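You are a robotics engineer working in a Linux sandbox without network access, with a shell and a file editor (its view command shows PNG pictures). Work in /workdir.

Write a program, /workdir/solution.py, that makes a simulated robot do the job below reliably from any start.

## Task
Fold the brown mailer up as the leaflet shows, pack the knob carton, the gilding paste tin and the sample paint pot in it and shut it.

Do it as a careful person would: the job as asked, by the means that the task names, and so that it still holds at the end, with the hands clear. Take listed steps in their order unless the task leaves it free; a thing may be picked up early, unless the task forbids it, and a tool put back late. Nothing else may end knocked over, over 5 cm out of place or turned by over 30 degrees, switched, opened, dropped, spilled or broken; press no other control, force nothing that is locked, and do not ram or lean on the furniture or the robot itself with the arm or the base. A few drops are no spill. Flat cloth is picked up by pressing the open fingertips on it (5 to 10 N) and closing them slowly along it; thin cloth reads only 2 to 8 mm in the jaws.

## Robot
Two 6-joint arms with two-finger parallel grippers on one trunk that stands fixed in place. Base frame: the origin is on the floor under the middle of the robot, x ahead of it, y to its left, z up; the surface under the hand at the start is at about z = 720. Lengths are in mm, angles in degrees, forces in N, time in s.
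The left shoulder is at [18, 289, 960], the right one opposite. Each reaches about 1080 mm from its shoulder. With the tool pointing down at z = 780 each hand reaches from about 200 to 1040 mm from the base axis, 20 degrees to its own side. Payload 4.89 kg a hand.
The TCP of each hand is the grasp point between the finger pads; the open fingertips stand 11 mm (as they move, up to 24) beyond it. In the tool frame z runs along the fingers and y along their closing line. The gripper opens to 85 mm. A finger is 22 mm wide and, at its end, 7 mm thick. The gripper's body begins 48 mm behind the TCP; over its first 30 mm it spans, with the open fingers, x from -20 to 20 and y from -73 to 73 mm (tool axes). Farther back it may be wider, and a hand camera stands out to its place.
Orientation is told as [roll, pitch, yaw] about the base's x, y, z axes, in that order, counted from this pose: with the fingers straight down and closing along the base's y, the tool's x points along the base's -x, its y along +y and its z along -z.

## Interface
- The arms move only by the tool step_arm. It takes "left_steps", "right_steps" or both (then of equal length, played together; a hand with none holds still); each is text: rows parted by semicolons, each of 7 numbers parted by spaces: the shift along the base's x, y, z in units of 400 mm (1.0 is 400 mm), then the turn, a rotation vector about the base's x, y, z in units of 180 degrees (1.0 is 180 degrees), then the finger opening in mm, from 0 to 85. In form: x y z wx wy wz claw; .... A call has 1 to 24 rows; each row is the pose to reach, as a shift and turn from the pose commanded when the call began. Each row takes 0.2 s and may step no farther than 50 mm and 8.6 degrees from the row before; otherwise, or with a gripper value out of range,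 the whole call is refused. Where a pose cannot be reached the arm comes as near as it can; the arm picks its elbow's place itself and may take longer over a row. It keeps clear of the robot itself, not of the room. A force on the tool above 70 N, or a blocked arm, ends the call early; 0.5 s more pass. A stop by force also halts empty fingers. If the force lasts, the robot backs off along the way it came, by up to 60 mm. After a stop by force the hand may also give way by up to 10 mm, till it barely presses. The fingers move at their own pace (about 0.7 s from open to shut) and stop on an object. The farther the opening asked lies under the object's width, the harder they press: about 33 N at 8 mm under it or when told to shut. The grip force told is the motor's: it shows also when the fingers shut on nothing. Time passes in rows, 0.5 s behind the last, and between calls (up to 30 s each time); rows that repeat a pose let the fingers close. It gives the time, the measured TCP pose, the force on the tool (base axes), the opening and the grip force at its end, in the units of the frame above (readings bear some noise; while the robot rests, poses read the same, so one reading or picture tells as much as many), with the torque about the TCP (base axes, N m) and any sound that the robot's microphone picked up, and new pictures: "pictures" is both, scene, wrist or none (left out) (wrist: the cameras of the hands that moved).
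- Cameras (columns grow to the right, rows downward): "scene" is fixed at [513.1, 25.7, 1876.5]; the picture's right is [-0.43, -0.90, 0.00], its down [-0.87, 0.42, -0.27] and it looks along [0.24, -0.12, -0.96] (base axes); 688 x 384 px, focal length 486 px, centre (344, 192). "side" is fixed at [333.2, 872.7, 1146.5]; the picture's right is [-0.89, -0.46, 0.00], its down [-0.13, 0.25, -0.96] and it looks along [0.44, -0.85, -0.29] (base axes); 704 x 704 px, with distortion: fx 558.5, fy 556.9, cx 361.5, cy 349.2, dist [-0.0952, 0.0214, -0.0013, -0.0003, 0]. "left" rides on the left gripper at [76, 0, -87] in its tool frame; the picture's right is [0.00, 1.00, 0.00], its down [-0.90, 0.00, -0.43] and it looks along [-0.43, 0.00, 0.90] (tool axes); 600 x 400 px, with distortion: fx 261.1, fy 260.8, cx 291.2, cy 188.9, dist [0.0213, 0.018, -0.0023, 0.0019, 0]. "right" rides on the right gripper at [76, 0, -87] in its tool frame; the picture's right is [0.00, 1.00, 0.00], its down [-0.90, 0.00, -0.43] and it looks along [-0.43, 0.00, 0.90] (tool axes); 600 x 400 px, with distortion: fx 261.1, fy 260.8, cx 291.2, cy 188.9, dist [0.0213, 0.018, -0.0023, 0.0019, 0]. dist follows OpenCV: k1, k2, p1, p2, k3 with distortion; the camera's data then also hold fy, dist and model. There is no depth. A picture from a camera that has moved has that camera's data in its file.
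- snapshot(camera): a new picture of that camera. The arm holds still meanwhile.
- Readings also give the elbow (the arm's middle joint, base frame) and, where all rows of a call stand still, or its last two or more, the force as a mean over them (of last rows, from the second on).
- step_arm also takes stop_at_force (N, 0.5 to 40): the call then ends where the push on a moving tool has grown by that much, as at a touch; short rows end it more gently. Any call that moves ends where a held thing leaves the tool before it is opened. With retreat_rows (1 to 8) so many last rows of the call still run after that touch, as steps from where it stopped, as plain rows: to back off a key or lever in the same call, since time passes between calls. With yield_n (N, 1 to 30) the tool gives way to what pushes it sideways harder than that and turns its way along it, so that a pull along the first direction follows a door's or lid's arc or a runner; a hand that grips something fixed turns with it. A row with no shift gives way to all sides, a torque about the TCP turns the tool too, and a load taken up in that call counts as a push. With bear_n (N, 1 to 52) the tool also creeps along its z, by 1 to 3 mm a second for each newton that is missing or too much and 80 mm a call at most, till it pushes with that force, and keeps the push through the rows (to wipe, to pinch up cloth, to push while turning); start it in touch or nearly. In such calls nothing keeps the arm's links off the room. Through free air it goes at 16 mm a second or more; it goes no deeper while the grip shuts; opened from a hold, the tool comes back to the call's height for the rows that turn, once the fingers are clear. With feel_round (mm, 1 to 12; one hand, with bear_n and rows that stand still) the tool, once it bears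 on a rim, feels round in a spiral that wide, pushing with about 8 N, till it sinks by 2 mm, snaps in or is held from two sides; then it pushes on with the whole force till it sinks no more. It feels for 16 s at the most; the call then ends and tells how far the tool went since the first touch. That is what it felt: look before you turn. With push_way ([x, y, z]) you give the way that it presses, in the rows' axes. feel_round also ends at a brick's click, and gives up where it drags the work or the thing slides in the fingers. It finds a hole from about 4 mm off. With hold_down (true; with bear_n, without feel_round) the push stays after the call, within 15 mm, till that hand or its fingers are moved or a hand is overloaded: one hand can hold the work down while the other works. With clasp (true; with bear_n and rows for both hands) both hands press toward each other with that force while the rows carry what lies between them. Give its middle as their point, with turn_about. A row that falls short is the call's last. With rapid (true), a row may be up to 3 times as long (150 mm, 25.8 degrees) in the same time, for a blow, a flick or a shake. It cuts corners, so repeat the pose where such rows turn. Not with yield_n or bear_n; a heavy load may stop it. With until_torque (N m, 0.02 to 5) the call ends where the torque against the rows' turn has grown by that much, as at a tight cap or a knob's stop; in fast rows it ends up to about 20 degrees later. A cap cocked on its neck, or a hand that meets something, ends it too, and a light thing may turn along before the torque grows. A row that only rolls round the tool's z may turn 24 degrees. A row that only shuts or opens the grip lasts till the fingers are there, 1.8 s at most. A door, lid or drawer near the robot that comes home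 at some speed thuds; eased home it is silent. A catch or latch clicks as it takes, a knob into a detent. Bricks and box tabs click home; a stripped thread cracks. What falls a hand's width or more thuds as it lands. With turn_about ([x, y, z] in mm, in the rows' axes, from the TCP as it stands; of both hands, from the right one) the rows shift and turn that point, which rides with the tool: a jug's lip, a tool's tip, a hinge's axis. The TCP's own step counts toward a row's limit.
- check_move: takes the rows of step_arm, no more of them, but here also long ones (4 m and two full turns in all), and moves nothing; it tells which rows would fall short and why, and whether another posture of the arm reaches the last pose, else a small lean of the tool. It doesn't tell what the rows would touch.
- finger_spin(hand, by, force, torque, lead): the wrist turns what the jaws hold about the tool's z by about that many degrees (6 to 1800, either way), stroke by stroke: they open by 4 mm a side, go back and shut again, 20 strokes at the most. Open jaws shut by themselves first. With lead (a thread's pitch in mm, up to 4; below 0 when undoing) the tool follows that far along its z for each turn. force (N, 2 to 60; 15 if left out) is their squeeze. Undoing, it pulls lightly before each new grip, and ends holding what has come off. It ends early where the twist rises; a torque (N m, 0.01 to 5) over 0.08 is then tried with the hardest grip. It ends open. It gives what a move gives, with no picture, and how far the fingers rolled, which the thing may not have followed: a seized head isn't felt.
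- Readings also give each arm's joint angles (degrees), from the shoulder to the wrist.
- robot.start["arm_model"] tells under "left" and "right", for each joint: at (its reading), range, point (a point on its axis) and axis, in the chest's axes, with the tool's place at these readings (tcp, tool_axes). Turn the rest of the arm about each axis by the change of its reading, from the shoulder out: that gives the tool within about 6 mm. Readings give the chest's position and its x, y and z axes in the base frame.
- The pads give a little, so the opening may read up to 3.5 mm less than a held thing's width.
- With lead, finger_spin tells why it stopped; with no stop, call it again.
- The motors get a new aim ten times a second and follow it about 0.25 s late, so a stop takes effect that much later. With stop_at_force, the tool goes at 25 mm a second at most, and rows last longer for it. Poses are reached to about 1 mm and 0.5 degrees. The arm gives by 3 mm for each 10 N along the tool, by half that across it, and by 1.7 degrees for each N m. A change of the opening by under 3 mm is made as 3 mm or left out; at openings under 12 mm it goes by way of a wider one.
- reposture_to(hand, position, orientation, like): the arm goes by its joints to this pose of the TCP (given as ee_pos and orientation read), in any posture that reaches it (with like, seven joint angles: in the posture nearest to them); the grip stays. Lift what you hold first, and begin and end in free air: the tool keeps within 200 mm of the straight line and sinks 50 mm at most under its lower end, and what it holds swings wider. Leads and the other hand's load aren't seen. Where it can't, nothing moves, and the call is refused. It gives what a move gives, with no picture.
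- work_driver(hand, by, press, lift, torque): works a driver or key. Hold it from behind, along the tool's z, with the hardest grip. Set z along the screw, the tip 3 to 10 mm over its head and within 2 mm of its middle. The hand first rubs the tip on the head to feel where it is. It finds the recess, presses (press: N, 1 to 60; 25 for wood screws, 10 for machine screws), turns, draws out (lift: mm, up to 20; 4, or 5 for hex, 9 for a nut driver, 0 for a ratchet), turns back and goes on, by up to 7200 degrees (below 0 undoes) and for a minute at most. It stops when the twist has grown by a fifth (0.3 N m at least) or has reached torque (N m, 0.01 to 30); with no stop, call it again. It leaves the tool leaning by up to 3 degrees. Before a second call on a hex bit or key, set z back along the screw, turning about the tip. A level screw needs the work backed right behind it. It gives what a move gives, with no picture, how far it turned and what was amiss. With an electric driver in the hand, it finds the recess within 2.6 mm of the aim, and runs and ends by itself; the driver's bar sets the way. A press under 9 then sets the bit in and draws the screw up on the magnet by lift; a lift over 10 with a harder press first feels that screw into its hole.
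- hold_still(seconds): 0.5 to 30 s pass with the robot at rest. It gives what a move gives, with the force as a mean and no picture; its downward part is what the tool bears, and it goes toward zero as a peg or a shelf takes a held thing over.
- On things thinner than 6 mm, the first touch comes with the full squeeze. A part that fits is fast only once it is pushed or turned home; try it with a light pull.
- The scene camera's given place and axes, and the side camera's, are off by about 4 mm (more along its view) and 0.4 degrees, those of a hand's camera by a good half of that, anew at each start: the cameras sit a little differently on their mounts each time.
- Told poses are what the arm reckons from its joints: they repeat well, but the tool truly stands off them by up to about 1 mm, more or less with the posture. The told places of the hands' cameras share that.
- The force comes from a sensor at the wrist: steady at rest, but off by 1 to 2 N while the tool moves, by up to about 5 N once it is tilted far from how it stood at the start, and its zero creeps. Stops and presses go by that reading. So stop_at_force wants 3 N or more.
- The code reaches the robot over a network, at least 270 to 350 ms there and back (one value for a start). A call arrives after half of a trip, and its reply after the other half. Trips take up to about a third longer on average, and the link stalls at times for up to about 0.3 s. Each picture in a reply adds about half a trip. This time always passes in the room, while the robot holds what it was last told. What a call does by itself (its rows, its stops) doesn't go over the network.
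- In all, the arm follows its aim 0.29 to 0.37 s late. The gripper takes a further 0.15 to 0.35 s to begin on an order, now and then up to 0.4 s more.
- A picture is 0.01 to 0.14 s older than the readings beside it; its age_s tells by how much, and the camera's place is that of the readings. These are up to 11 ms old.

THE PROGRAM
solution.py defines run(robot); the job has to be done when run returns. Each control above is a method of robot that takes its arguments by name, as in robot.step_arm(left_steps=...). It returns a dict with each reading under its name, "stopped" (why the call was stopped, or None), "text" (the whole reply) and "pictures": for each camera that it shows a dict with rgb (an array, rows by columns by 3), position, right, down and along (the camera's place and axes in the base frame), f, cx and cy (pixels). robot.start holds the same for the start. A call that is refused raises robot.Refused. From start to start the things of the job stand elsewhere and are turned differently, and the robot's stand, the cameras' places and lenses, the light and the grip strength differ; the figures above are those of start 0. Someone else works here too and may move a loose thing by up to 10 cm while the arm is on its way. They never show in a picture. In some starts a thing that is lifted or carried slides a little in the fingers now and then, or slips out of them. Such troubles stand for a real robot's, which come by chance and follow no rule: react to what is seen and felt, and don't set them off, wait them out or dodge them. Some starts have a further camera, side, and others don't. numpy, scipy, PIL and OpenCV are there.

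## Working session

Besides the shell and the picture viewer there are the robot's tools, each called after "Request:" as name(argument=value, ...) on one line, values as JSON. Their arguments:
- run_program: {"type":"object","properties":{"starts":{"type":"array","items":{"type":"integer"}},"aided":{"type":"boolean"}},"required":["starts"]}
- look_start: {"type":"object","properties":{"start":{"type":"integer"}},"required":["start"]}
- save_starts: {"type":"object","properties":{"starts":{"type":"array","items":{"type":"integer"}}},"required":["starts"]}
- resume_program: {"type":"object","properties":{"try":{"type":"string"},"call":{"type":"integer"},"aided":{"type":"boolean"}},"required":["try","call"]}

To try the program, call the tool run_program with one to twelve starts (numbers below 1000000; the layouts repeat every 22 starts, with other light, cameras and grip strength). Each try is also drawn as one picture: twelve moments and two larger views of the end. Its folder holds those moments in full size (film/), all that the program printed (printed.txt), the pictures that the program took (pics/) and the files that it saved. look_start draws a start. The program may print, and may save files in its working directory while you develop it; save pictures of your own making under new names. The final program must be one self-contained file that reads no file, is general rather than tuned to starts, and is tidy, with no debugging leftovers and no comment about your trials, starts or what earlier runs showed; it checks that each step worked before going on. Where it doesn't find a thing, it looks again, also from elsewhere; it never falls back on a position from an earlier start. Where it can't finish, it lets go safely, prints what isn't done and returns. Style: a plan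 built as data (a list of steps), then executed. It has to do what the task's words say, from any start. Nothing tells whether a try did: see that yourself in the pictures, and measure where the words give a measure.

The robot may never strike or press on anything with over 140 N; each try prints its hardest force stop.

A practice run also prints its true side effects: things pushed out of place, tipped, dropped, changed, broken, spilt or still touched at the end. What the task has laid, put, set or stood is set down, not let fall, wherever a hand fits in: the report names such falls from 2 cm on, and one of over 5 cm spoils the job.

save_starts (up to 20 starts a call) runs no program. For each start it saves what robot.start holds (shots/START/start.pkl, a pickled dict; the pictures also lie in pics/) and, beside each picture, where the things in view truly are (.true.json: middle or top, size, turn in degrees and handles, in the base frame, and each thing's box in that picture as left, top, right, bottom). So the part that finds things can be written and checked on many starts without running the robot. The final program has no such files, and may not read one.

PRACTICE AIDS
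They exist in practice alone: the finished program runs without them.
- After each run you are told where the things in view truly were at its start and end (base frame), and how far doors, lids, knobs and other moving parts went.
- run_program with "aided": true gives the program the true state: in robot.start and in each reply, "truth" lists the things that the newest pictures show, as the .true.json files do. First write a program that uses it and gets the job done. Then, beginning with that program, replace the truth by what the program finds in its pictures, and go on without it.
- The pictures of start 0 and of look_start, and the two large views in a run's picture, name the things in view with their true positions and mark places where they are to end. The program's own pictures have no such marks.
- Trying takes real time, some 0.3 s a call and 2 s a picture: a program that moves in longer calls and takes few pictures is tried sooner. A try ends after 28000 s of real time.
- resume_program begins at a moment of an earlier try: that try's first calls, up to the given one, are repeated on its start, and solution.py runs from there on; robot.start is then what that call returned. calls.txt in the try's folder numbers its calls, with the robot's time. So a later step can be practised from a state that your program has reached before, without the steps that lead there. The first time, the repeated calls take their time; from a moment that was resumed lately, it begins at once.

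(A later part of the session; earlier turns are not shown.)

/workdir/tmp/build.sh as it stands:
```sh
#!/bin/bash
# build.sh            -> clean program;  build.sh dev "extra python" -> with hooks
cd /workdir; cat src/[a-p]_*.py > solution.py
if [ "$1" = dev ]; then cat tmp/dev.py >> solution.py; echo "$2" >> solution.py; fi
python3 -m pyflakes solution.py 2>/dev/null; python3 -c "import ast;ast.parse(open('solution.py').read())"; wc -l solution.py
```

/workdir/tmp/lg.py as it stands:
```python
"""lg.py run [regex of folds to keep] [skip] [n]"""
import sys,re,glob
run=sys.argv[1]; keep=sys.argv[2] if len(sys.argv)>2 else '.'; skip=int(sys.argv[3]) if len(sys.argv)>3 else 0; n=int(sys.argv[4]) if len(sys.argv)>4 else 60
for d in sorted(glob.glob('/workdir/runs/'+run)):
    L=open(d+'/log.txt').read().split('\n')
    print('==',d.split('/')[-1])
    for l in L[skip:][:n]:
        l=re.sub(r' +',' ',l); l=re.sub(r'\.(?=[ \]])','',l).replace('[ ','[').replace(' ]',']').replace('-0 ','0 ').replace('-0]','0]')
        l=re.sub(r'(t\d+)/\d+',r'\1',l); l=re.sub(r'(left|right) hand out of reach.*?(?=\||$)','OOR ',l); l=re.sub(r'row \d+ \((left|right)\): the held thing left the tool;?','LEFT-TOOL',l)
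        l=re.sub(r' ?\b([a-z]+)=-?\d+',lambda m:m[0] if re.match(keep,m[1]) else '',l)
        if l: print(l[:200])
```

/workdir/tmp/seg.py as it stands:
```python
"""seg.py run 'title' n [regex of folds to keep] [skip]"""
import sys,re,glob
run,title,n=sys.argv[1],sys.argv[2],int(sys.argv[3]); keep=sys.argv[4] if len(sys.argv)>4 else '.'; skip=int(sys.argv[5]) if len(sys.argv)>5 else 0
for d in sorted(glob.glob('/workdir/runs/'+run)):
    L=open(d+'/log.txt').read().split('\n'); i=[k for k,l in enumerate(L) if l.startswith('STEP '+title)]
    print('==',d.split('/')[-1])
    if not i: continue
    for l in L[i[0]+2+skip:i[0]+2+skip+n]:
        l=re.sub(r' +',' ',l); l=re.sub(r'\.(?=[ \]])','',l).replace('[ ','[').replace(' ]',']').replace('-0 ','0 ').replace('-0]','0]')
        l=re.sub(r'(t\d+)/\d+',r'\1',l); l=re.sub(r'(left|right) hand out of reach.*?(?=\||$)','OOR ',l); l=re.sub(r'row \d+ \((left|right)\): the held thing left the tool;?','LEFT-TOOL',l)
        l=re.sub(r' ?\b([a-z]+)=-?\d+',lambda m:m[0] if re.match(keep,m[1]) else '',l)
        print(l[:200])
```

```bash
cd /workdir; python3 tmp/lg.py '079_start130' | cut -c1-190 | sed 's/ rfe=.*riw=[0-9]*//' | head -50
```

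```text
== 079_start130
## The mailer is folded, packed and shut.
161 t423 l [-83.3 -5.3 37.6] F[2 -1 8] w25.6/5 | [-0.8 -1.2] -0.1 lfe=89 lbe=89 low=89 lwt=97 liw=63 LF:86 LB:85 RB:84 RF:86
162 t425 l [-85.4 -5 37.6] F[3 -1 7] w23.6/14 | [-1.5 -1.2] -0.1 lfe=89 lbe=89 low=89 lwt=90 liw=74 LF:86 LB:85 RB:86 RF:86
163 t427 l [-87.9 -5.2 38.1] F[3 -1 7] w18.8/16 | [-1.8 -1.2] -0.1 lfe=89 lbe=89 low=89 lwt=79 liw=90 LF:86 LB:86 RB:87 RF:86
164 t428 l [-88 -5.2 38.1] F[3 -1 7] w18.8/16 | [-1.8 -1.2] -0.1 lfe=89 lbe=89 low=89 lwt=78 liw=91 LF:86 LB:86 RB:87 RF:86
165 t431 r [87.3 1.1 61.4] F[1 0 32] w26.4/6 | [-0.5 -1.2] -0.1 lfe=90 lbe=90 low=90 lwt=72 liw=108 LF:91 LB:90 RB:90 RF:90
166 t434 l [-90.6 -5.1 37.4] F[0 0 0] w40.5/0 | [-0.5 -1.2] -0.1 lfe=90 lbe=90 low=90 lwt=72 liw=107 LF:91 LB:90 RB:90 RF:90
167 t436 l [-90.2 -4.7 92.5] F[0 0 0] w0.0/17 | [-0.5 -1.2] -0.1 lfe=90 lbe=90 low=90 lwt=73 liw=106 RB:90 RF:90 LF:91 LB:90
168 t439 l [-89.4 -4.5 86.1] F[-1 -4 32] w0.0/14 heard: click, click | [-0.5 -1.2] -0.1 lfe=90 lbe=90 low=90 lwt=91 liw=90 RB:90 RF:90 LF:91 LB:90
169 t440 l [-90.3 -15.1 120.7] F[0 0 0] w0.0/17 | [-0.5 -1.2] -0.1 lfe=90 low=90 lwt=91 liw=89 RB:90 RF:90 LF:91
170 t442 r [88.5 -0.2 72.8] F[0 1 0] w21.3/0 LEFT-TOOL | [-0.5 -1.2] -0.1 lfe=90 low=90 lwt=90 liw=89 RB:90 RF:89 LF:90
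171 t444 r [88.3 1 77.5] F[1 0 0] w21.3/0 | [-0.5 -1.2] -0.1 lfe=90 low=90 lwt=90 liw=89 RB:90 RF:89 LF:90
172 t446 r [88.8 -11.4 146.5] F[1 1 0] w21.7/0 | [-0.4 -1.7] -0.7 lfe=90 lbe=90 low=90 lwt=90 liw=89 LF:89 LB:91 RF:91
173 t451 l [-259.7 -40.2 171] F[0 1 0] w0.0/17 r [260 -39.2 169.2] F[0 1 0] w0.0/17 | [-0.5 -1.2] -0.1 lfe=90 low=90 lwt=90 liw=89 RF:89 LF:90 RB:90
174 t453 r [-0.3 -20.6 251.2] F[0 0 0] w0.0/18 | [-0.4 -1.6] -0.5 fw=90.6 bw=91.0 lfe=90 lbe=90 low=90 lwt=90 liw=89 LF:90 LB:90
175 snapshot right
176 t456 r [260.7 -39.4 169.3] F[0 0 1] w0.0/17 | [-0.5 -1.2] -0.1 lfe=90 low=90 lwt=90 liw=89 RF:89 LF:90 RB:90
 LOOK look c176 [539.1 -1.3] -89.9 share 0.93 fw=88.0 bw=89.8 lfe=96 lbe=88 low=91 lwt=15 liw=10
 TRUE err [1.2 0.6] -0.08 fw=90.6 bw=91.0 lfe=90 low=90 lwt=90 liw=89 riw=19
STEP roll the left wall in after call 176
## roll the left wall in
177 t460 r [87.3 2.4 84.1] F[0 1 1] w38.8/0 | [-2.3 2.1] 1.7 fw=90.6 bw=90.6 lwt=90 RF:90 RB:90
178 t466 r [87.3 0.5 66.7] F[0 1 5] w27.2/0 | [-2.3 5.5] 1.9 fw=91.3 bw=90.4 liw=89 RF:90 RB:90
179 t470 r [86.3 1.1 62.6] F[2 -1 31] w25.6/2 | [-2.3 5.5] 1.9 fw=91.3 bw=91.4 liw=89 RF:90 RB:90
180 t473 l [-184.5 -8.4 59.9] F[-1 1 -1] w48.5/0 | [-2.2 5.7] 1.7 fw=91.3 lfe=90 low=90 lwt=90 liw=89 RF:90 RB:90 LF:90
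181 t478 l [-79.1 -6.9 71] F[-1 0 0] w48.5/0 | [-2.3 5.9] 1.7 lfe=90 low=90 lwt=90 liw=89 RF:90 LF:90 RB:90
182 t481 r [86.9 0.8 67.5] F[0 2 3] w22.8/0 LEFT-TOOL | [-2.3 3.9] 1.1 lfe=90 low=90 lwt=90 liw=89 RF:90 LF:89 RB:90
183 t482 r [87.8 -0.7 66.3] F[-1 2 5] w23.2/0 | [-2.3 3.9] 1.1 lfe=90 low=90 lwt=90 liw=89 RF:90 LF:89 RB:90
184 t487 l [-86.1 -5.7 34.9] F[0 0 0] w17.3/0 | [0.9 3.7] 1.0 fw=91.1 lfe=90 low=90 lwt=90 liw=89 LF:90 RF:90 RB:90
185 t489 l [-89.4 -5.9 35.1] F[3 0 0] w9.7/24 | [0.7 3.7] 1.1 fw=91.1 lfe=90 low=90 lwt=90 liw=90 LF:90 RF:90 RB:90
186 t490 l [-89.4 -5.9 35.2] F[2 0 1] w9.7/24 | [0.7 3.7] 1.1 fw=91.1 lfe=90 low=90 lwt=90 liw=90 LF:90 RF:90 RB:90
187 t492 l [-89.4 -5.6 33] F[-1 -6 33] w9.7/23 | [0.7 3.7] 1.1 fw=91.1 lfe=90 low=90 lwt=91 liw=90 LF:90 RF:90 RB:90
188 t494 l [-89.4 -5.1 29.5] F[-1 -6 36] w9.1/24 | [0.7 3.7] 1.1 fw=91.1 lfe=90 low=90 lwt=92 liw=89 LF:90 RF:90 RB:90
189 t496 l [-89.4 -5.1 29.2] F[-2 -5 44] w9.1/24 | [0.7 3.7] 1.1 fw=91.1 lfe=90 low=90 lwt=92 liw=88 LF:90 RF:90 RB:90
190 t497 l [-89.5 -5.2 29.2] F[1 1 4] w9.1/24 | [0.7 3.7] 1.1 fw=91.1 lfe=90 low=90 lwt=92 liw=88 LF:90 RF:90 RB:90
191 t500 r [87 0.8 59.6] F[1 0 32] w28.9/8 | [0.7 3.7] 1.1 fw=91.3 lfe=90 low=90 lwt=92 liw=88 LF:90 RF:90 RB:91
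192 t502 l [-89.9 -5.2 28.4] F[0 0 1] w40.5/0 | [0.7 3.7] 1.1 fw=91.3 lfe=90 low=90 lwt=92 liw=88 LF:90 RF:90 RB:91
193 t504 l [-89.8 -4.6 92.7] F[0 0 1] w0.0/18 | [0.7 3.9] 1.1 lfe=90 low=90 lwt=92 liw=88 RF:90 RB:90 LF:90
194 t506 l [-89.8 -5 86] F[-4 -7 34] w0.0/14 | [0.7 3.9] 1.1 lfe=90 low=90 lwt=92 liw=88 RF:90 RB:90 LF:90
195 t509 r [88.4 -1.2 65.2] F[0 2 3] w23.6/0 | [0.7 3.9] 1.1 lfe=90 low=90 lwt=93 liw=88 RF:89 RB:90 LF:90
196 t511 l [-89 -4.9 86] F[-3 -11 48] w0.0/14 | [0.7 3.9] 1.1 lfe=90 low=90 lwt=94 liw=86 RF:89 RB:90 LF:90
197 t512 l [-89.8 -14.8 115.6] F[0 0 0] w0.0/18 | [0.7 3.9] 1.1 lfe=90 low=90 lwt=93 liw=87 RF:89 RB:90 LF:89
198 t514 r [88.2 -0.4 73.5] F[1 2 0] w21.7/0 LEFT-TOOL | [0.7 1.5] 0.2 lfe=90 low=90 lwt=93 liw=87 RF:90 RB:89 LF:89
199 t515 r [88.4 -0.4 75] F[1 1 0] w21.7/0 | [1.1 1.2] 0.2 lfe=90 low=90 lwt=93 liw=87 RF:89 RB:90 LF:89
200 t517 r [88 -12.4 144] F[1 1 0] w21.7/0 | [0.9 0.9] -0.1 lfe=90 low=90 lwt=93 liw=87 LF:89 RF:90
201 t522 l [-260.5 -40.1 170.4] F[0 1 0] w0.0/18 r [260.7 -39.6 169.8] F[0 0 0] w0.0/19 | [1.1 1.2] 0.2 lfe=90 low=90 lwt=93 liw=87 RF:89 LF:89 RB:90
202 t524 r [-0.1 -20.2 249.9] F[0 0 1] w0.0/20 | [1.1 1.2] 0.2 fw=89.8 bw=90.9 lfe=90 low=90 lwt=93 liw=87 rfe=85 LF:89 RF:89
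203 snapshot right
204 t528 r [260.5 -40.6 169.7] F[0 0 1] w0.0/20 | [1.1 1.2] 0.2 lfe=90 low=90 lwt=93 liw=87 RF:89 LF:89 RB:90
```

```bash
cd /workdir; grep "LOOK\|^## " runs/077_start131/log.txt | cut -c1-48 | tail -16; python3 tmp/seg.py "077_start132" 'pack the knob carton' 11 xx | cut -c1-130; grep -h "TOP.*r 10 \|TOP.*r 80 " runs/077_*/log.txt | awk '{for(i=1;i<=NF;i++) if($i=="r"){print $2,$(i+1),$(i+2)}}' | sort | awk '{k=$1" "$2; a[k]=a[k]" "$3} END{for(k in a) print k,a[k]}'
```

```text
## roll the left wall in
   LOOK look c174 [538.8  28.9] -89.6 share 0.89
## roll the right wall in
   LOOK look c200 [539.5  28.8] -89.5 share 0.94
## pack the knob carton
   LOOK look c217 [540.3  28.9] -89.5 share 0.99
## pack the gilding paste tin
   LOOK look c234 [539.2  28.9] -89.6 share 0.90
## pack the sample paint pot
   LOOK look c251 [540.1  28.9] -89.6 share 0.98
## fold the lid's wings and tuck
   LOOK look c276 [547.8  27.6] -90.8 share 0.94
   LOOK look c280 [548.1  23.6] -90.8 share 0.91
## shut the lid
   LOOK look c296 [538.7  24.6] -89.6 share 0.90
## The mailer is folded, packed and shut.
== 077_start132
187 t504 r [469.1 229.7 390.1] F[0 1 0] w0.0/31 | [-2.9 9.7] 1.0.0.2 LF:88 LB:88
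188 snapshot right
 TOP ['knob carton'] floor 9.0 r 290 1.10 [804 -416 729] az 8 err [1 -2] true z 743 yaw 97
 TOP ['gilding paste tin'] floor 9.0 r 290 0.56 [636 -436 729] az 0 err [-83 -11] true z 739 yaw 97
 TOP ['sample paint pot'] floor 9.0 r 290 0.85 [638 -438 729] az 0 err [3 -2] true z 745 yaw 97
189 t507 r [416.4 309.4 179.2] F[0 1 -1] w0.0/31 | [-2.9 9.7] 1.0.0 LF:88 LB:88
190 snapshot right
 TOP ['knob carton'] floor 9.0 r 110 1.15 [804 -414 729] az 8 err [1 0] true z 743 yaw 97
 TOP ['knob carton'] floor 9.0 r 10 1.14 [804 -415 729] az 8 err [1 -1] true z 743 yaw 97
191 t510 r [423.4 242 82.7] F[0 1 0] w54.3/0 | [-0.1 0.4] -0.2.0 LF:88 LB:88
192 t512 r [423.9 242.7 58.8] F[0 1 1] w54.3/0 row 7 (right): F changed by as much as was a | [-0.1 0.4] -0.2.0 LF:88 LB:88
['gilding 80  1.12 1.13 1.14 1.18 1.18
['sample 10  1.18 1.18 1.19 1.19 1.21
['knob 10  1.12 1.13 1.13 1.14 1.14 1.15
['gilding 10  1.12 1.17 1.20 1.20 1.21
['sample 80  1.24 1.25 1.27 1.27 1.29
['knob 80  0.50 0.52 0.55 1.17 1.18 1.19 1.20 1.20
```

```bash
cd /workdir && tmp/build.sh && wc -l solution.py && python3 -c "import ast;ast.parse(open('solution.py').read())" && awk '{ if (length($0)>120) c++ } END {print c+0}' solution.py && cat src/p_plan.py
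```

```text
1360 solution.py
1360 solution.py
0


# ---------------------------------------------------------------- the plan

Step = namedtuple("Step", "title action check")
TRIES = 4


def folded(angles):
    """The check that the creases rest at about the given angles, or beyond."""
    def check(job):
        job.look(angles)
        short = [name for name, angle in angles.items() if job.mailer.folds[name] < angle - 15]
        require(not short, f"not folded far enough: {', '.join(short)}")
    return check


def check_rolled(job, side):
    """Locked tabs are heard rather than seen; but only they keep the walls upright."""
    if job.arms.clicks:
        job.mailer = job.mailer.changed(folds=both(side, 90, *FLAP, "front ear", "back ear"))
    folded(both(side, 90, "outer wall") | {"front wall": 90, "back wall": 90})(job)
    require(job.arms.clicks, "the tabs have not clicked in")


PLAN = [
    Step("lay the blank square", lay_square, calibrate),
    Step("fold the front wall up", fold_front_wall, folded({"front wall": 72})),
    Step("start the back wall's crease", start_back_crease, folded({"back wall": 28})),
    Step("fold the back wall up", fold_back_wall, folded({"back wall": 66})),
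    *(Step(f"fold the {HAND[side]} ears in", partial(fold_ears, side=side),
           folded(both(side, 85, "front ear", "back ear"))) for side in (RIGHT, LEFT)),
    *(Step(f"raise the {HAND[side]} flap", partial(raise_flap, side=side),
           folded(both(side, 45, "outer wall") | both(side, 10, "wall top", "inner wall")))
      for side in (RIGHT, LEFT)),
    *(Step(f"roll the {HAND[side]} wall in", partial(roll_wall, side=side),
           partial(check_rolled, side=side))
      for side in (LEFT, RIGHT)),
    *(Step(f"pack the {good.name}", partial(pack, good=good), partial(check_packed, good=good))
      for good in GOODS),
    Step("fold the lid's wings and tuck", fold_lid_flaps, check_lid_flaps),
    Step("shut the lid", shut_lid, check_shut),
]


def release(arms, side):
    """Set down what the hand carries, and open it if it is shut on something."""
    arms.ease(side)
    width, opening = arms.width(side), arms.aims[side].opening
    if 25 < opening < width - 1:
        set_down(arms, side, 90, width + 6)
    elif 2 < width < 25 or opening < width - 1:
        arms.grip(side, min(width + 25, 85))


def let_go(arms):
    for action in (release, Arms.back_off):
        for side in HAND:
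            try:
                action(arms, side)
            except (Setback, arms.robot.Refused) as trouble:
                print(f"  while letting go: {trouble}")


def carry_out(job, step):
    job.arms.clicks = 0
    for _ in range(TRIES):
        print(step.title)
        try:
            step.action(job)
        except Setback as setback:
            print(f"  setback: {setback}")
            let_go(job.arms)
        try:
            return step.check(job)
        except Setback as setback:
            print(f"  check failed: {setback}")
    raise Setback(f"{TRIES} tries did not do it")


def run(robot):
    job = Job(robot)
    for index, step in enumerate(PLAN):
        try:
            carry_out(job, step)
        except (Setback, robot.Refused) as trouble:
            print(f"Giving up ({trouble}). Not done: {'; '.join(s.title for s in PLAN[index:])}.")
            let_go(job.arms)
            return
    print("The mailer is folded, packed and shut.")
```

Request:
run_program(starts=[135,136,137,138,139,140,141,142,143,144])

```text
start 135: the program ran to its end; ended at 744 s after 277 calls; force stops 0; side effects: none; picture: runs/080_start135/film.png
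truly, at the start (base frame, mm): brown mailer middle [692.0, -54.0, 721.0], turned -98.0 degrees; knob carton middle [873.0, -492.0, 743.0], turned 67.0 degrees; brown mailer inside top [696.0, -55.0, 723.0], turned -98.0 degrees; gilding paste tin middle [794.0, -460.0, 739.0], turned 67.0 degrees; sample paint pot middle [716.0, -427.0, 745.0], turned 67.0 degrees; brown mailer front wall middle [607.0, -43.0, 721.0], turned to 0.0 degrees (shut 90.0, open 0.0); brown mailer left front ear middle [624.0, 71.0, 721.0], turned to -0.0 degrees (shut 90.0, open 0.0); brown mailer left outer wall middle [708.0, 67.0, 721.0], turned to -0.0 degrees (shut 90.0, open 0.0); brown mailer left wall top middle [713.0, 99.0, 721.0], turned to 0.0 degrees (shut 90.0, open 0.0); brown mailer right front ear middle [593.0, -157.0, 721.0], turned to -0.0 degrees (shut 90.0, open 0.0); brown mailer left inner wall middle [717.0, 131.0, 721.0], turned to 0.0 degrees (shut 90.0, open 0.0); brown mailer right outer wall middle [675.0, -176.0, 721.0], turned to -0.0 degrees (shut 90.0, open 0.0); brown mailer back wall middle [777.0, -66.0, 721.0], turned to -0.0 degrees (shut 90.0, open 0.0); brown mailer right inner wall middle [667.0, -239.0, 721.0], turned to 0.0 degrees (shut 90.0, open 0.0); brown mailer left back ear middle [791.0, 48.0, 721.0], turned to 0.0 degrees (shut 90.0, open 0.0); brown mailer right wall top middle [671.0, -208.0, 721.0], turned to 0.0 degrees (shut 90.0, open 0.0)
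truly, at the end (base frame, mm): brown mailer middle [542.0, 1.0, 721.0], turned -88.0 degrees; knob carton middle [532.0, 33.0, 737.0], turned 92.0 degrees; brown mailer inside top [546.0, 1.0, 723.0], turned -88.0 degrees; gilding paste tin middle [566.0, -26.0, 733.0], turned 92.0 degrees; sample paint pot middle [520.0, -32.0, 740.0], turned 68.0 degrees; brown mailer left wall top middle [539.0, 91.0, 780.0], turned to 88.8 degrees (shut 90.0, open 0.0); brown mailer right wall top middle [546.0, -89.0, 779.0], turned to 92.1 degrees (shut 90.0, open 0.0); brown mailer left outer wall middle [538.0, 94.0, 751.0], turned to 89.5 degrees (shut 90.0, open 0.0); brown mailer left front ear middle [507.0, 90.0, 749.0], turned to 89.5 degrees (shut 90.0, open 0.0); brown mailer right outer wall middle [546.0, -92.0, 751.0], turned to 89.5 degrees (shut 90.0, open 0.0); brown mailer left inner wall middle [539.0, 87.0, 751.0], turned to 90.5 degrees (shut 90.0, open 0.0); brown mailer right front ear middle [514.0, -90.0, 749.0], turned to 89.5 degrees (shut 90.0, open 0.0); brown mailer left lid wing middle [540.0, 78.0, 756.0], turned to 103.3 degrees (shut 90.0, open 0.0); brown mailer left back ear middle [570.0, 92.0, 749.0], turned to 89.5 degrees (shut 90.0, open 0.0); brown mailer right inner wall middle [546.0, -85.0, 751.0], turned to 87.2 degrees (shut 90.0, open 0.0); brown mailer right lid wing middle [546.0, -77.0, 756.0], turned to 101.8 degrees (shut 90.0, open 0.0)
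truly, parts that move: brown mailer front wall turns from 90 (shut) to 0 (open) degrees: 0 at the start, 0 to 132.8 on the way, 89.3 at the end; brown mailer left front ear turns from 90 (shut) to 0 (open) degrees: -0 at the start, -0 to 165.3 on the way, 89.5 at the end; brown mailer left outer wall turns from 90 (shut) to 0 (open) degrees: -0 at the start, -0.1 to 93.7 on the way, 89.5 at the end; brown mailer left wall top turns from 90 (shut) to 0 (open) degrees: 0 at the start, -1.9 to 93.4 on the way, 88.8 at the end; brown mailer right front ear turns from 90 (shut) to 0 (open) degrees: -0 at the start, -0 to 164.3 on the way, 89.5 at the end; brown mailer left inner wall turns from 90 (shut) to 0 (open) degrees: 0 at the start, 0 to 109.5 on the way, 90.5 at the end; brown mailer right outer wall turns from 90 (shut) to 0 (open) degrees: -0 at the start, -0 to 91.6 on the way, 89.5 at the end; brown mailer back wall turns from 90 (shut) to 0 (open) degrees: -0 at the start, -0 to 92.4 on the way, 90.9 at the end
lay the blank square
fold the front wall up
start the back wall's crease
fold the back wall up
fold the right ears in
fold the left ears in
raise the right flap
raise the left flap
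roll the left wall in
roll the right wall in
pack the knob carton
pack the gilding paste tin
pack the sample paint pot
fold the lid's wings and tuck
shut the lid
The mailer is folded, packed and shut.

start 136: the program ran to its end; ended at 728 s after 316 calls; force stops 0; side effects: none; picture: runs/080_start136/film.png
truly, at the start (base frame, mm): brown mailer middle [711.0, -16.0, 721.0], turned -94.0 degrees; knob carton middle [793.0, -467.0, 743.0], turned 73.0 degrees; brown mailer inside top [715.0, -17.0, 723.0], turned -94.0 degrees; gilding paste tin middle [712.0, -443.0, 739.0], turned 73.0 degrees; sample paint pot middle [630.0, -418.0, 745.0], turned 73.0 degrees; order board middle [712.0, -443.0, 724.0], turned 73.0 degrees; brown mailer front wall middle [626.0, -10.0, 721.0], turned to 0.0 degrees (shut 90.0, open 0.0); brown mailer left front ear middle [635.0, 104.0, 721.0], turned to -0.0 degrees (shut 90.0, open 0.0); brown mailer left outer wall middle [719.0, 106.0, 721.0], turned to -0.0 degrees (shut 90.0, open 0.0); brown mailer left wall top middle [722.0, 138.0, 721.0], turned to 0.0 degrees (shut 90.0, open 0.0); brown mailer right inner wall middle [697.0, -203.0, 721.0], turned to 0.0 degrees (shut 90.0, open 0.0); brown mailer right front ear middle [618.0, -125.0, 721.0], turned to -0.0 degrees (shut 90.0, open 0.0); brown mailer left inner wall middle [724.0, 170.0, 721.0], turned to 0.0 degrees (shut 90.0, open 0.0); brown mailer right wall top middle [699.0, -171.0, 721.0], turned to 0.0 degrees (shut 90.0, open 0.0); brown mailer left back ear middle [803.0, 92.0, 721.0], turned to 0.0 degrees (shut 90.0, open 0.0); brown mailer back wall middle [796.0, -23.0, 721.0], turned to -0.0 degrees (shut 90.0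, open 0.0)
truly, at the end (base frame, mm): brown mailer middle [546.0, 5.0, 721.0], turned -88.0 degrees; knob carton middle [536.0, 37.0, 737.0], turned 93.0 degrees; brown mailer inside top [550.0, 5.0, 723.0], turned -88.0 degrees; gilding paste tin middle [451.0, -178.0, 731.0], turned 92.0 degrees; sample paint pot middle [630.0, -418.0, 745.0], turned 73.0 degrees; brown mailer right lid wing middle [609.0, -96.0, 835.0], turned to -0.6 degrees (shut 90.0, open 0.0); brown mailer left lid wing middle [602.0, 111.0, 835.0], turned to -1.3 degrees (shut 90.0, open 0.0); brown mailer right wall top middle [550.0, -85.0, 779.0], turned to 92.4 degrees (shut 90.0, open 0.0); brown mailer left wall top middle [543.0, 95.0, 780.0], turned to 89.8 degrees (shut 90.0, open 0.0); brown mailer right outer wall middle [550.0, -88.0, 751.0], turned to 89.5 degrees (shut 90.0, open 0.0); brown mailer right front ear middle [518.0, -86.0, 750.0], turned to 89.5 degrees (shut 90.0, open 0.0); brown mailer left outer wall middle [543.0, 99.0, 751.0], turned to 89.5 degrees (shut 90.0, open 0.0); brown mailer left front ear middle [511.0, 94.0, 750.0], turned to 89.5 degrees (shut 90.0, open 0.0); brown mailer right inner wall middle [549.0, -81.0, 751.0], turned to 86.9 degrees (shut 90.0, open 0.0); brown mailer left inner wall middle [543.0, 92.0, 751.0], turned to 89.5 degrees (shut 90.0, open 0.0); brown mailer right back ear middle [582.0, -84.0, 750.0], turned to 89.5 degrees (shut 90.0, open 0.0)
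truly, parts that move: brown mailer front wall turns from 90 (shut) to 0 (open) degrees: 0 at the start, 0 to 132.8 on the way, 89.2 at the end; brown mailer left front ear turns from 90 (shut) to 0 (open) degrees: -0 at the start, -0 to 165.3 on the way, 89.5 at the end; brown mailer left outer wall turns from 90 (shut) to 0 (open) degrees: -0 at the start, -0.1 to 92.7 on the way, 89.5 at the end; brown mailer left wall top turns from 90 (shut) to 0 (open) degrees: 0 at the start, -1.2 to 91.6 on the way, 89.8 at the end; brown mailer right inner wall turns from 90 (shut) to 0 (open) degrees: 0 at the start, 0 to 108.6 on the way, 86.9 at the end; brown mailer right front ear turns from 90 (shut) to 0 (open) degrees: -0 at the start, -0 to 163.7 on the way, 89.5 at the end; brown mailer left inner wall turns from 90 (shut) to 0 (open) degrees: 0 at the start, 0 to 110.1 on the way, 89.5 at the end; brown mailer right wall top turns from 90 (shut) to 0 (open) degrees: 0 at the start, -1.8 to 93.3 on the way, 92.4 at the end
lay the blank square
fold the front wall up
start the back wall's crease
fold the back wall up
fold the right ears in
fold the left ears in
raise the right flap
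raise the left flap
roll the left wall in
roll the right wall in
pack the knob carton
pack the gilding paste tin
  setback: the load slipped out of the fingers
  check failed: the gilding paste tin is not in the tray
pack the gilding paste tin
  setback: the gilding paste tin is not to be seen
  check failed: the gilding paste tin is not in the tray
pack the gilding paste tin
  setback: the gilding paste tin is not to be seen
  check failed: the gilding paste tin is not in the tray
pack the gilding paste tin
  setback: the gilding paste tin is not to be seen
  check failed: the gilding paste tin is not in the tray
Giving up (4 tries did not do it). Not done: pack the gilding paste tin; pack the sample paint pot; fold the lid's wings and tuck; shut the lid.

start 137: the program ran to its end; ended at 731 s after 275 calls; force stops 0; side effects: none; picture: runs/080_start137/film.png
truly, at the start (base frame, mm): brown mailer middle [692.0, -116.0, 721.0], turned -83.0 degrees; knob carton middle [680.0, -465.0, 743.0], turned -98.0 degrees; brown mailer inside top [696.0, -116.0, 723.0], turned -83.0 degrees; gilding paste tin middle [764.0, -477.0, 739.0], turned -98.0 degrees; sample paint pot middle [848.0, -489.0, 745.0], turned -98.0 degrees; brown mailer left outer wall middle [678.0, 6.0, 721.0], turned to -0.0 degrees (shut 90.0, open 0.0); brown mailer left wall top middle [674.0, 38.0, 721.0], turned to 0.0 degrees (shut 90.0, open 0.0); brown mailer left front ear middle [595.0, -12.0, 721.0], turned to -0.0 degrees (shut 90.0, open 0.0); brown mailer left inner wall middle [671.0, 69.0, 721.0], turned to 0.0 degrees (shut 90.0, open 0.0); brown mailer left back ear middle [762.0, 7.0, 721.0], turned to 0.0 degrees (shut 90.0, open 0.0);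 brown mailer front wall middle [607.0, -126.0, 721.0], turned to 0.0 degrees (shut 90.0, open 0.0); brown mailer back wall middle [777.0, -106.0, 721.0], turned to -0.0 degrees (shut 90.0, open 0.0); brown mailer left lid wing middle [849.0, 6.0, 721.0], turned to 0.0 degrees (shut 90.0, open 0.0); brown mailer lid middle [860.0, -97.0, 721.0], turned to -0.0 degrees (shut 90.0, open 0.0); brown mailer right front ear middle [621.0, -240.0, 721.0], turned to -0.0 degrees (shut 90.0, open 0.0); brown mailer right outer wall middle [706.0, -238.0, 721.0], turned to -0.0 degrees (shut 90.0, open 0.0)
truly, at the end (base frame, mm): brown mailer middle [538.0, 3.0, 721.0], turned -91.0 degrees; knob carton middle [530.0, 35.0, 737.0], turned -91.0 degrees; brown mailer inside top [542.0, 3.0, 723.0], turned -91.0 degrees; gilding paste tin middle [562.0, -26.0, 733.0], turned -90.0 degrees; sample paint pot middle [515.0, -30.0, 740.0], turned -99.0 degrees; brown mailer left wall top middle [540.0, 93.0, 780.0], turned to 88.6 degrees (shut 90.0, open 0.0); brown mailer right wall top middle [536.0, -87.0, 779.0], turned to 91.7 degrees (shut 90.0, open 0.0); brown mailer left outer wall middle [540.0, 96.0, 751.0], turned to 89.5 degrees (shut 90.0, open 0.0); brown mailer left front ear middle [508.0, 94.0, 749.0], turned to 89.5 degrees (shut 90.0, open 0.0); brown mailer left inner wall middle [540.0, 89.0, 751.0], turned to 90.7 degrees (shut 90.0, open 0.0); brown mailer right outer wall middle [536.0, -91.0, 751.0], turned to 89.5 degrees (shut 90.0, open 0.0); brown mailer right front ear middle [504.0, -87.0, 749.0], turned to 89.5 degrees (shut 90.0, open 0.0); brown mailer left lid wing middle [540.0, 80.0, 756.0], turned to 103.3 degrees (shut 90.0, open 0.0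); brown mailer left back ear middle [571.0, 92.0, 749.0], turned to 89.5 degrees (shut 90.0, open 0.0); brown mailer right inner wall middle [536.0, -84.0, 751.0], turned to 87.6 degrees (shut 90.0, open 0.0); brown mailer right lid wing middle [537.0, -77.0, 756.0], turned to 96.6 degrees (shut 90.0, open 0.0)
truly, parts that move: brown mailer left outer wall turns from 90 (shut) to 0 (open) degrees: -0 at the start, -0.1 to 93 on the way, 89.5 at the end; brown mailer left wall top turns from 90 (shut) to 0 (open) degrees: 0 at the start, -1.3 to 90.1 on the way, 88.6 at the end; brown mailer left front ear turns from 90 (shut) to 0 (open) degrees: -0 at the start, -0 to 165.6 on the way, 89.5 at the end; brown mailer left inner wall turns from 90 (shut) to 0 (open) degrees: 0 at the start, 0 to 109.7 on the way, 90.7 at the end; brown mailer left back ear turns from 90 (shut) to 0 (open) degrees: 0 at the start, -1.4 to 162.1 on the way, 89.5 at the end; brown mailer front wall turns from 90 (shut) to 0 (open) degrees: 0 at the start, 0 to 131.7 on the way, 89.3 at the end; brown mailer back wall turns from 90 (shut) to 0 (open) degrees: -0 at the start, -0 to 92.4 on the way, 91 at the end; brown mailer left lid wing turns from 90 (shut) to 0 (open) degrees: 0 at the start, -2.7 to 172 on the way, 103.3 at the end
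lay the blank square
fold the front wall up
start the back wall's crease
fold the back wall up
fold the right ears in
fold the left ears in
raise the right flap
raise the left flap
roll the left wall in
roll the right wall in
pack the knob carton
pack the gilding paste tin
pack the sample paint pot
fold the lid's wings and tuck
shut the lid
The mailer is folded, packed and shut.

start 138: the program ran to its end; ended at 759 s after 278 calls; force stops 0; side effects: none; picture: runs/080_start138/film.png
truly, at the start (base frame, mm): brown mailer middle [714.0, -125.0, 721.0], turned -65.0 degrees; knob carton middle [800.0, -431.0, 743.0], turned 89.0 degrees; brown mailer inside top [717.0, -124.0, 723.0], turned -65.0 degrees; gilding paste tin middle [715.0, -429.0, 739.0], turned 89.0 degrees; sample paint pot middle [630.0, -428.0, 745.0], turned 89.0 degrees; brown mailer left inner wall middle [636.0, 44.0, 721.0], turned to 0.0 degrees (shut 90.0, open 0.0); brown mailer left wall top middle [649.0, 16.0, 721.0], turned to 0.0 degrees (shut 90.0, open 0.0); brown mailer left outer wall middle [663.0, -14.0, 721.0], turned to -0.0 degrees (shut 90.0, open 0.0); brown mailer left back ear middle [742.0, 14.0, 721.0], turned to 0.0 degrees (shut 90.0, open 0.0); brown mailer left front ear middle [589.0, -56.0, 721.0], turned to -0.0 degrees (shut 90.0, open 0.0); brown mailer left lid wing middle [826.0, 40.0, 721.0], turned to 0.0 degrees (shut 90.0, open 0.0); brown mailer back wall middle [792.0, -89.0, 721.0], turned to -0.0 degrees (shut 90.0, open 0.0); brown mailer front wall middle [636.0, -161.0, 721.0], turned to 0.0 degrees (shut 90.0, open 0.0); brown mailer lid middle [868.0, -55.0, 721.0], turned to -0.0 degrees (shut 90.0, open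 0.0); order board middle [715.0, -429.0, 724.0], turned 89.0 degrees; brown mailer tuck flap middle [941.0, -21.0, 721.0], turned to -0.0 degrees (shut 90.0, open 0.0)
truly, at the end (base frame, mm): brown mailer middle [530.0, 8.0, 721.0], turned -92.0 degrees; knob carton middle [522.0, 43.0, 737.0], turned 89.0 degrees; brown mailer inside top [534.0, 8.0, 723.0], turned -92.0 degrees; gilding paste tin middle [553.0, -19.0, 733.0], turned 89.0 degrees; sample paint pot middle [505.0, -21.0, 740.0], turned 87.0 degrees; brown mailer left wall top middle [533.0, 99.0, 779.0], turned to 91.8 degrees (shut 90.0, open 0.0); brown mailer right wall top middle [527.0, -82.0, 779.0], turned to 92.3 degrees (shut 90.0, open 0.0); brown mailer left outer wall middle [533.0, 102.0, 751.0], turned to 89.5 degrees (shut 90.0, open 0.0); brown mailer left front ear middle [501.0, 99.0, 749.0], turned to 89.5 degrees (shut 90.0, open 0.0); brown mailer right outer wall middle [527.0, -85.0, 751.0], turned to 89.5 degrees (shut 90.0, open 0.0); brown mailer right front ear middle [496.0, -81.0, 749.0], turned to 89.5 degrees (shut 90.0, open 0.0); brown mailer left inner wall middle [533.0, 95.0, 751.0], turned to 87.5 degrees (shut 90.0, open 0.0); brown mailer left lid wing middle [533.0, 86.0, 756.0], turned to 103.3 degrees (shut 90.0, open 0.0); brown mailer right inner wall middle [528.0, -78.0, 751.0], turned to 87.0 degrees (shut 90.0, open 0.0); brown mailer left back ear middle [564.0, 98.0, 749.0], turned to 89.5 degrees (shut 90.0, open 0.0); brown mailer right lid wing middle [528.0, -69.0, 756.0], turned to 101.8 degrees (shut 90.0, open 0.0)
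truly, parts that move: brown mailer left inner wall turns from 90 (shut) to 0 (open) degrees: 0 at the start, 0 to 109.5 on the way, 87.5 at the end; brown mailer left wall top turns from 90 (shut) to 0 (open) degrees: 0 at the start, -1 to 93.6 on the way, 91.8 at the end; brown mailer left outer wall turns from 90 (shut) to 0 (open) degrees: -0 at the start, -0.1 to 92.1 on the way, 89.5 at the end; brown mailer left back ear turns from 90 (shut) to 0 (open) degrees: 0 at the start, -1.3 to 164.5 on the way, 89.5 at the end; brown mailer left front ear turns from 90 (shut) to 0 (open) degrees: -0 at the start, -0 to 162.3 on the way, 89.5 at the end; brown mailer left lid wing turns from 90 (shut) to 0 (open) degrees: 0 at the start, -2.7 to 172 on the way, 103.3 at the end; brown mailer back wall turns from 90 (shut) to 0 (open) degrees: -0 at the start, -0 to 92.4 on the way, 90.9 at the end; brown mailer front wall turns from 90 (shut) to 0 (open) degrees: 0 at the start, 0 to 131.8 on the way, 89.3 at the end
lay the blank square
fold the front wall up
start the back wall's crease
fold the back wall up
fold the right ears in
fold the left ears in
raise the right flap
raise the left flap
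roll the left wall in
roll the right wall in
pack the knob carton
pack the gilding paste tin
pack the sample paint pot
fold the lid's wings and tuck
shut the lid
The mailer is folded, packed and shut.

start 139: the program ran to its end; ended at 749 s after 285 calls; force stops 0; side effects: none; picture: runs/080_start139/film.png
truly, at the start (base frame, mm): brown mailer middle [750.0, -121.0, 721.0], turned -68.0 degrees; knob carton middle [755.0, -556.0, 743.0], turned 19.0 degrees; brown mailer inside top [754.0, -120.0, 723.0], turned -68.0 degrees; gilding paste tin middle [728.0, -476.0, 739.0], turned 19.0 degrees; sample paint pot middle [700.0, -396.0, 745.0], turned 19.0 degrees; order board middle [728.0, -476.0, 724.0], turned 19.0 degrees; brown mailer left front ear middle [629.0, -46.0, 721.0], turned to -0.0 degrees (shut 90.0, open 0.0); brown mailer left inner wall middle [680.0, 52.0, 721.0], turned to 0.0 degrees (shut 90.0, open 0.0); brown mailer left wall top middle [692.0, 22.0, 721.0], turned to 0.0 degrees (shut 90.0, open 0.0); brown mailer left outer wall middle [704.0, -8.0, 721.0], turned to -0.0 degrees (shut 90.0, open 0.0); brown mailer front wall middle [671.0, -153.0, 721.0], turned to 0.0 degrees (shut 90.0, open 0.0); brown mailer left back ear middle [785.0, 17.0, 721.0], turned to 0.0 degrees (shut 90.0, open 0.0); brown mailer back wall middle [829.0, -89.0, 721.0], turned to -0.0 degrees (shut 90.0, open 0.0)
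truly, at the end (base frame, mm): brown mailer middle [545.0, -3.0, 721.0], turned -91.0 degrees; knob carton middle [538.0, 30.0, 737.0], turned -92.0 degrees; brown mailer inside top [549.0, -4.0, 723.0], turned -91.0 degrees; gilding paste tin middle [571.0, -30.0, 733.0], turned 88.0 degrees; sample paint pot middle [520.0, -35.0, 740.0], turned 18.0 degrees; brown mailer left wall top middle [547.0, 87.0, 780.0], turned to 87.8 degrees (shut 90.0, open 0.0); brown mailer right wall top middle [543.0, -94.0, 779.0], turned to 91.9 degrees (shut 90.0, open 0.0); brown mailer left outer wall middle [548.0, 90.0, 751.0], turned to 89.5 degrees (shut 90.0, open 0.0); brown mailer left front ear middle [516.0, 87.0, 749.0], turned to 89.5 degrees (shut 90.0, open 0.0); brown mailer right outer wall middle [543.0, -97.0, 751.0], turned to 89.5 degrees (shut 90.0, open 0.0); brown mailer right front ear middle [511.0, -93.0, 749.0], turned to 89.5 degrees (shut 90.0, open 0.0); brown mailer left inner wall middle [547.0, 83.0, 751.0], turned to 91.5 degrees (shut 90.0, open 0.0); brown mailer left lid wing middle [548.0, 74.0, 756.0], turned to 103.3 degrees (shut 90.0, open 0.0); brown mailer left back ear middle [579.0, 86.0, 749.0], turned to 89.5 degrees (shut 90.0, open 0.0); brown mailer right inner wall middle [543.0, -90.0, 751.0], turned to 87.3 degrees (shut 90.0, open 0.0); brown mailer right lid wing middle [544.0, -81.0, 756.0], turned to 101.7 degrees (shut 90.0, open 0.0)
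truly, parts that move: brown mailer left front ear turns from 90 (shut) to 0 (open) degrees: -0 at the start, -0 to 162.9 on the way, 89.5 at the end; brown mailer left inner wall turns from 90 (shut) to 0 (open) degrees: 0 at the start, 0 to 109.5 on the way, 91.5 at the end; brown mailer left wall top turns from 90 (shut) to 0 (open) degrees: 0 at the start, -0.5 to 89.5 on the way, 87.8 at the end; brown mailer left outer wall turns from 90 (shut) to 0 (open) degrees: -0 at the start, -0.1 to 91.7 on the way, 89.5 at the end; brown mailer front wall turns from 90 (shut) to 0 (open) degrees: 0 at the start, 0 to 133 on the way, 89.3 at the end; brown mailer left back ear turns from 90 (shut) to 0 (open) degrees: 0 at the start, -1.3 to 164.5 on the way, 89.5 at the end; brown mailer back wall turns from 90 (shut) to 0 (open) degrees: -0 at the start, -0 to 92.4 on the way, 90.9 at the end; brown mailer right outer wall turns from 90 (shut) to 0 (open) degrees: -0 at the start, -0 to 92.9 on the way, 89.5 at the end
lay the blank square
fold the front wall up
start the back wall's crease
fold the back wall up
fold the right ears in
fold the left ears in
raise the right flap
raise the left flap
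roll the left wall in
roll the right wall in
pack the knob carton
pack the gilding paste tin
pack the sample paint pot
fold the lid's wings and tuck
shut the lid
The mailer is folded, packed and shut.

start 140: the program ran to its end; ended at 752 s after 276 calls; force stops 0; side effects: none; picture: runs/080_start140/film.png
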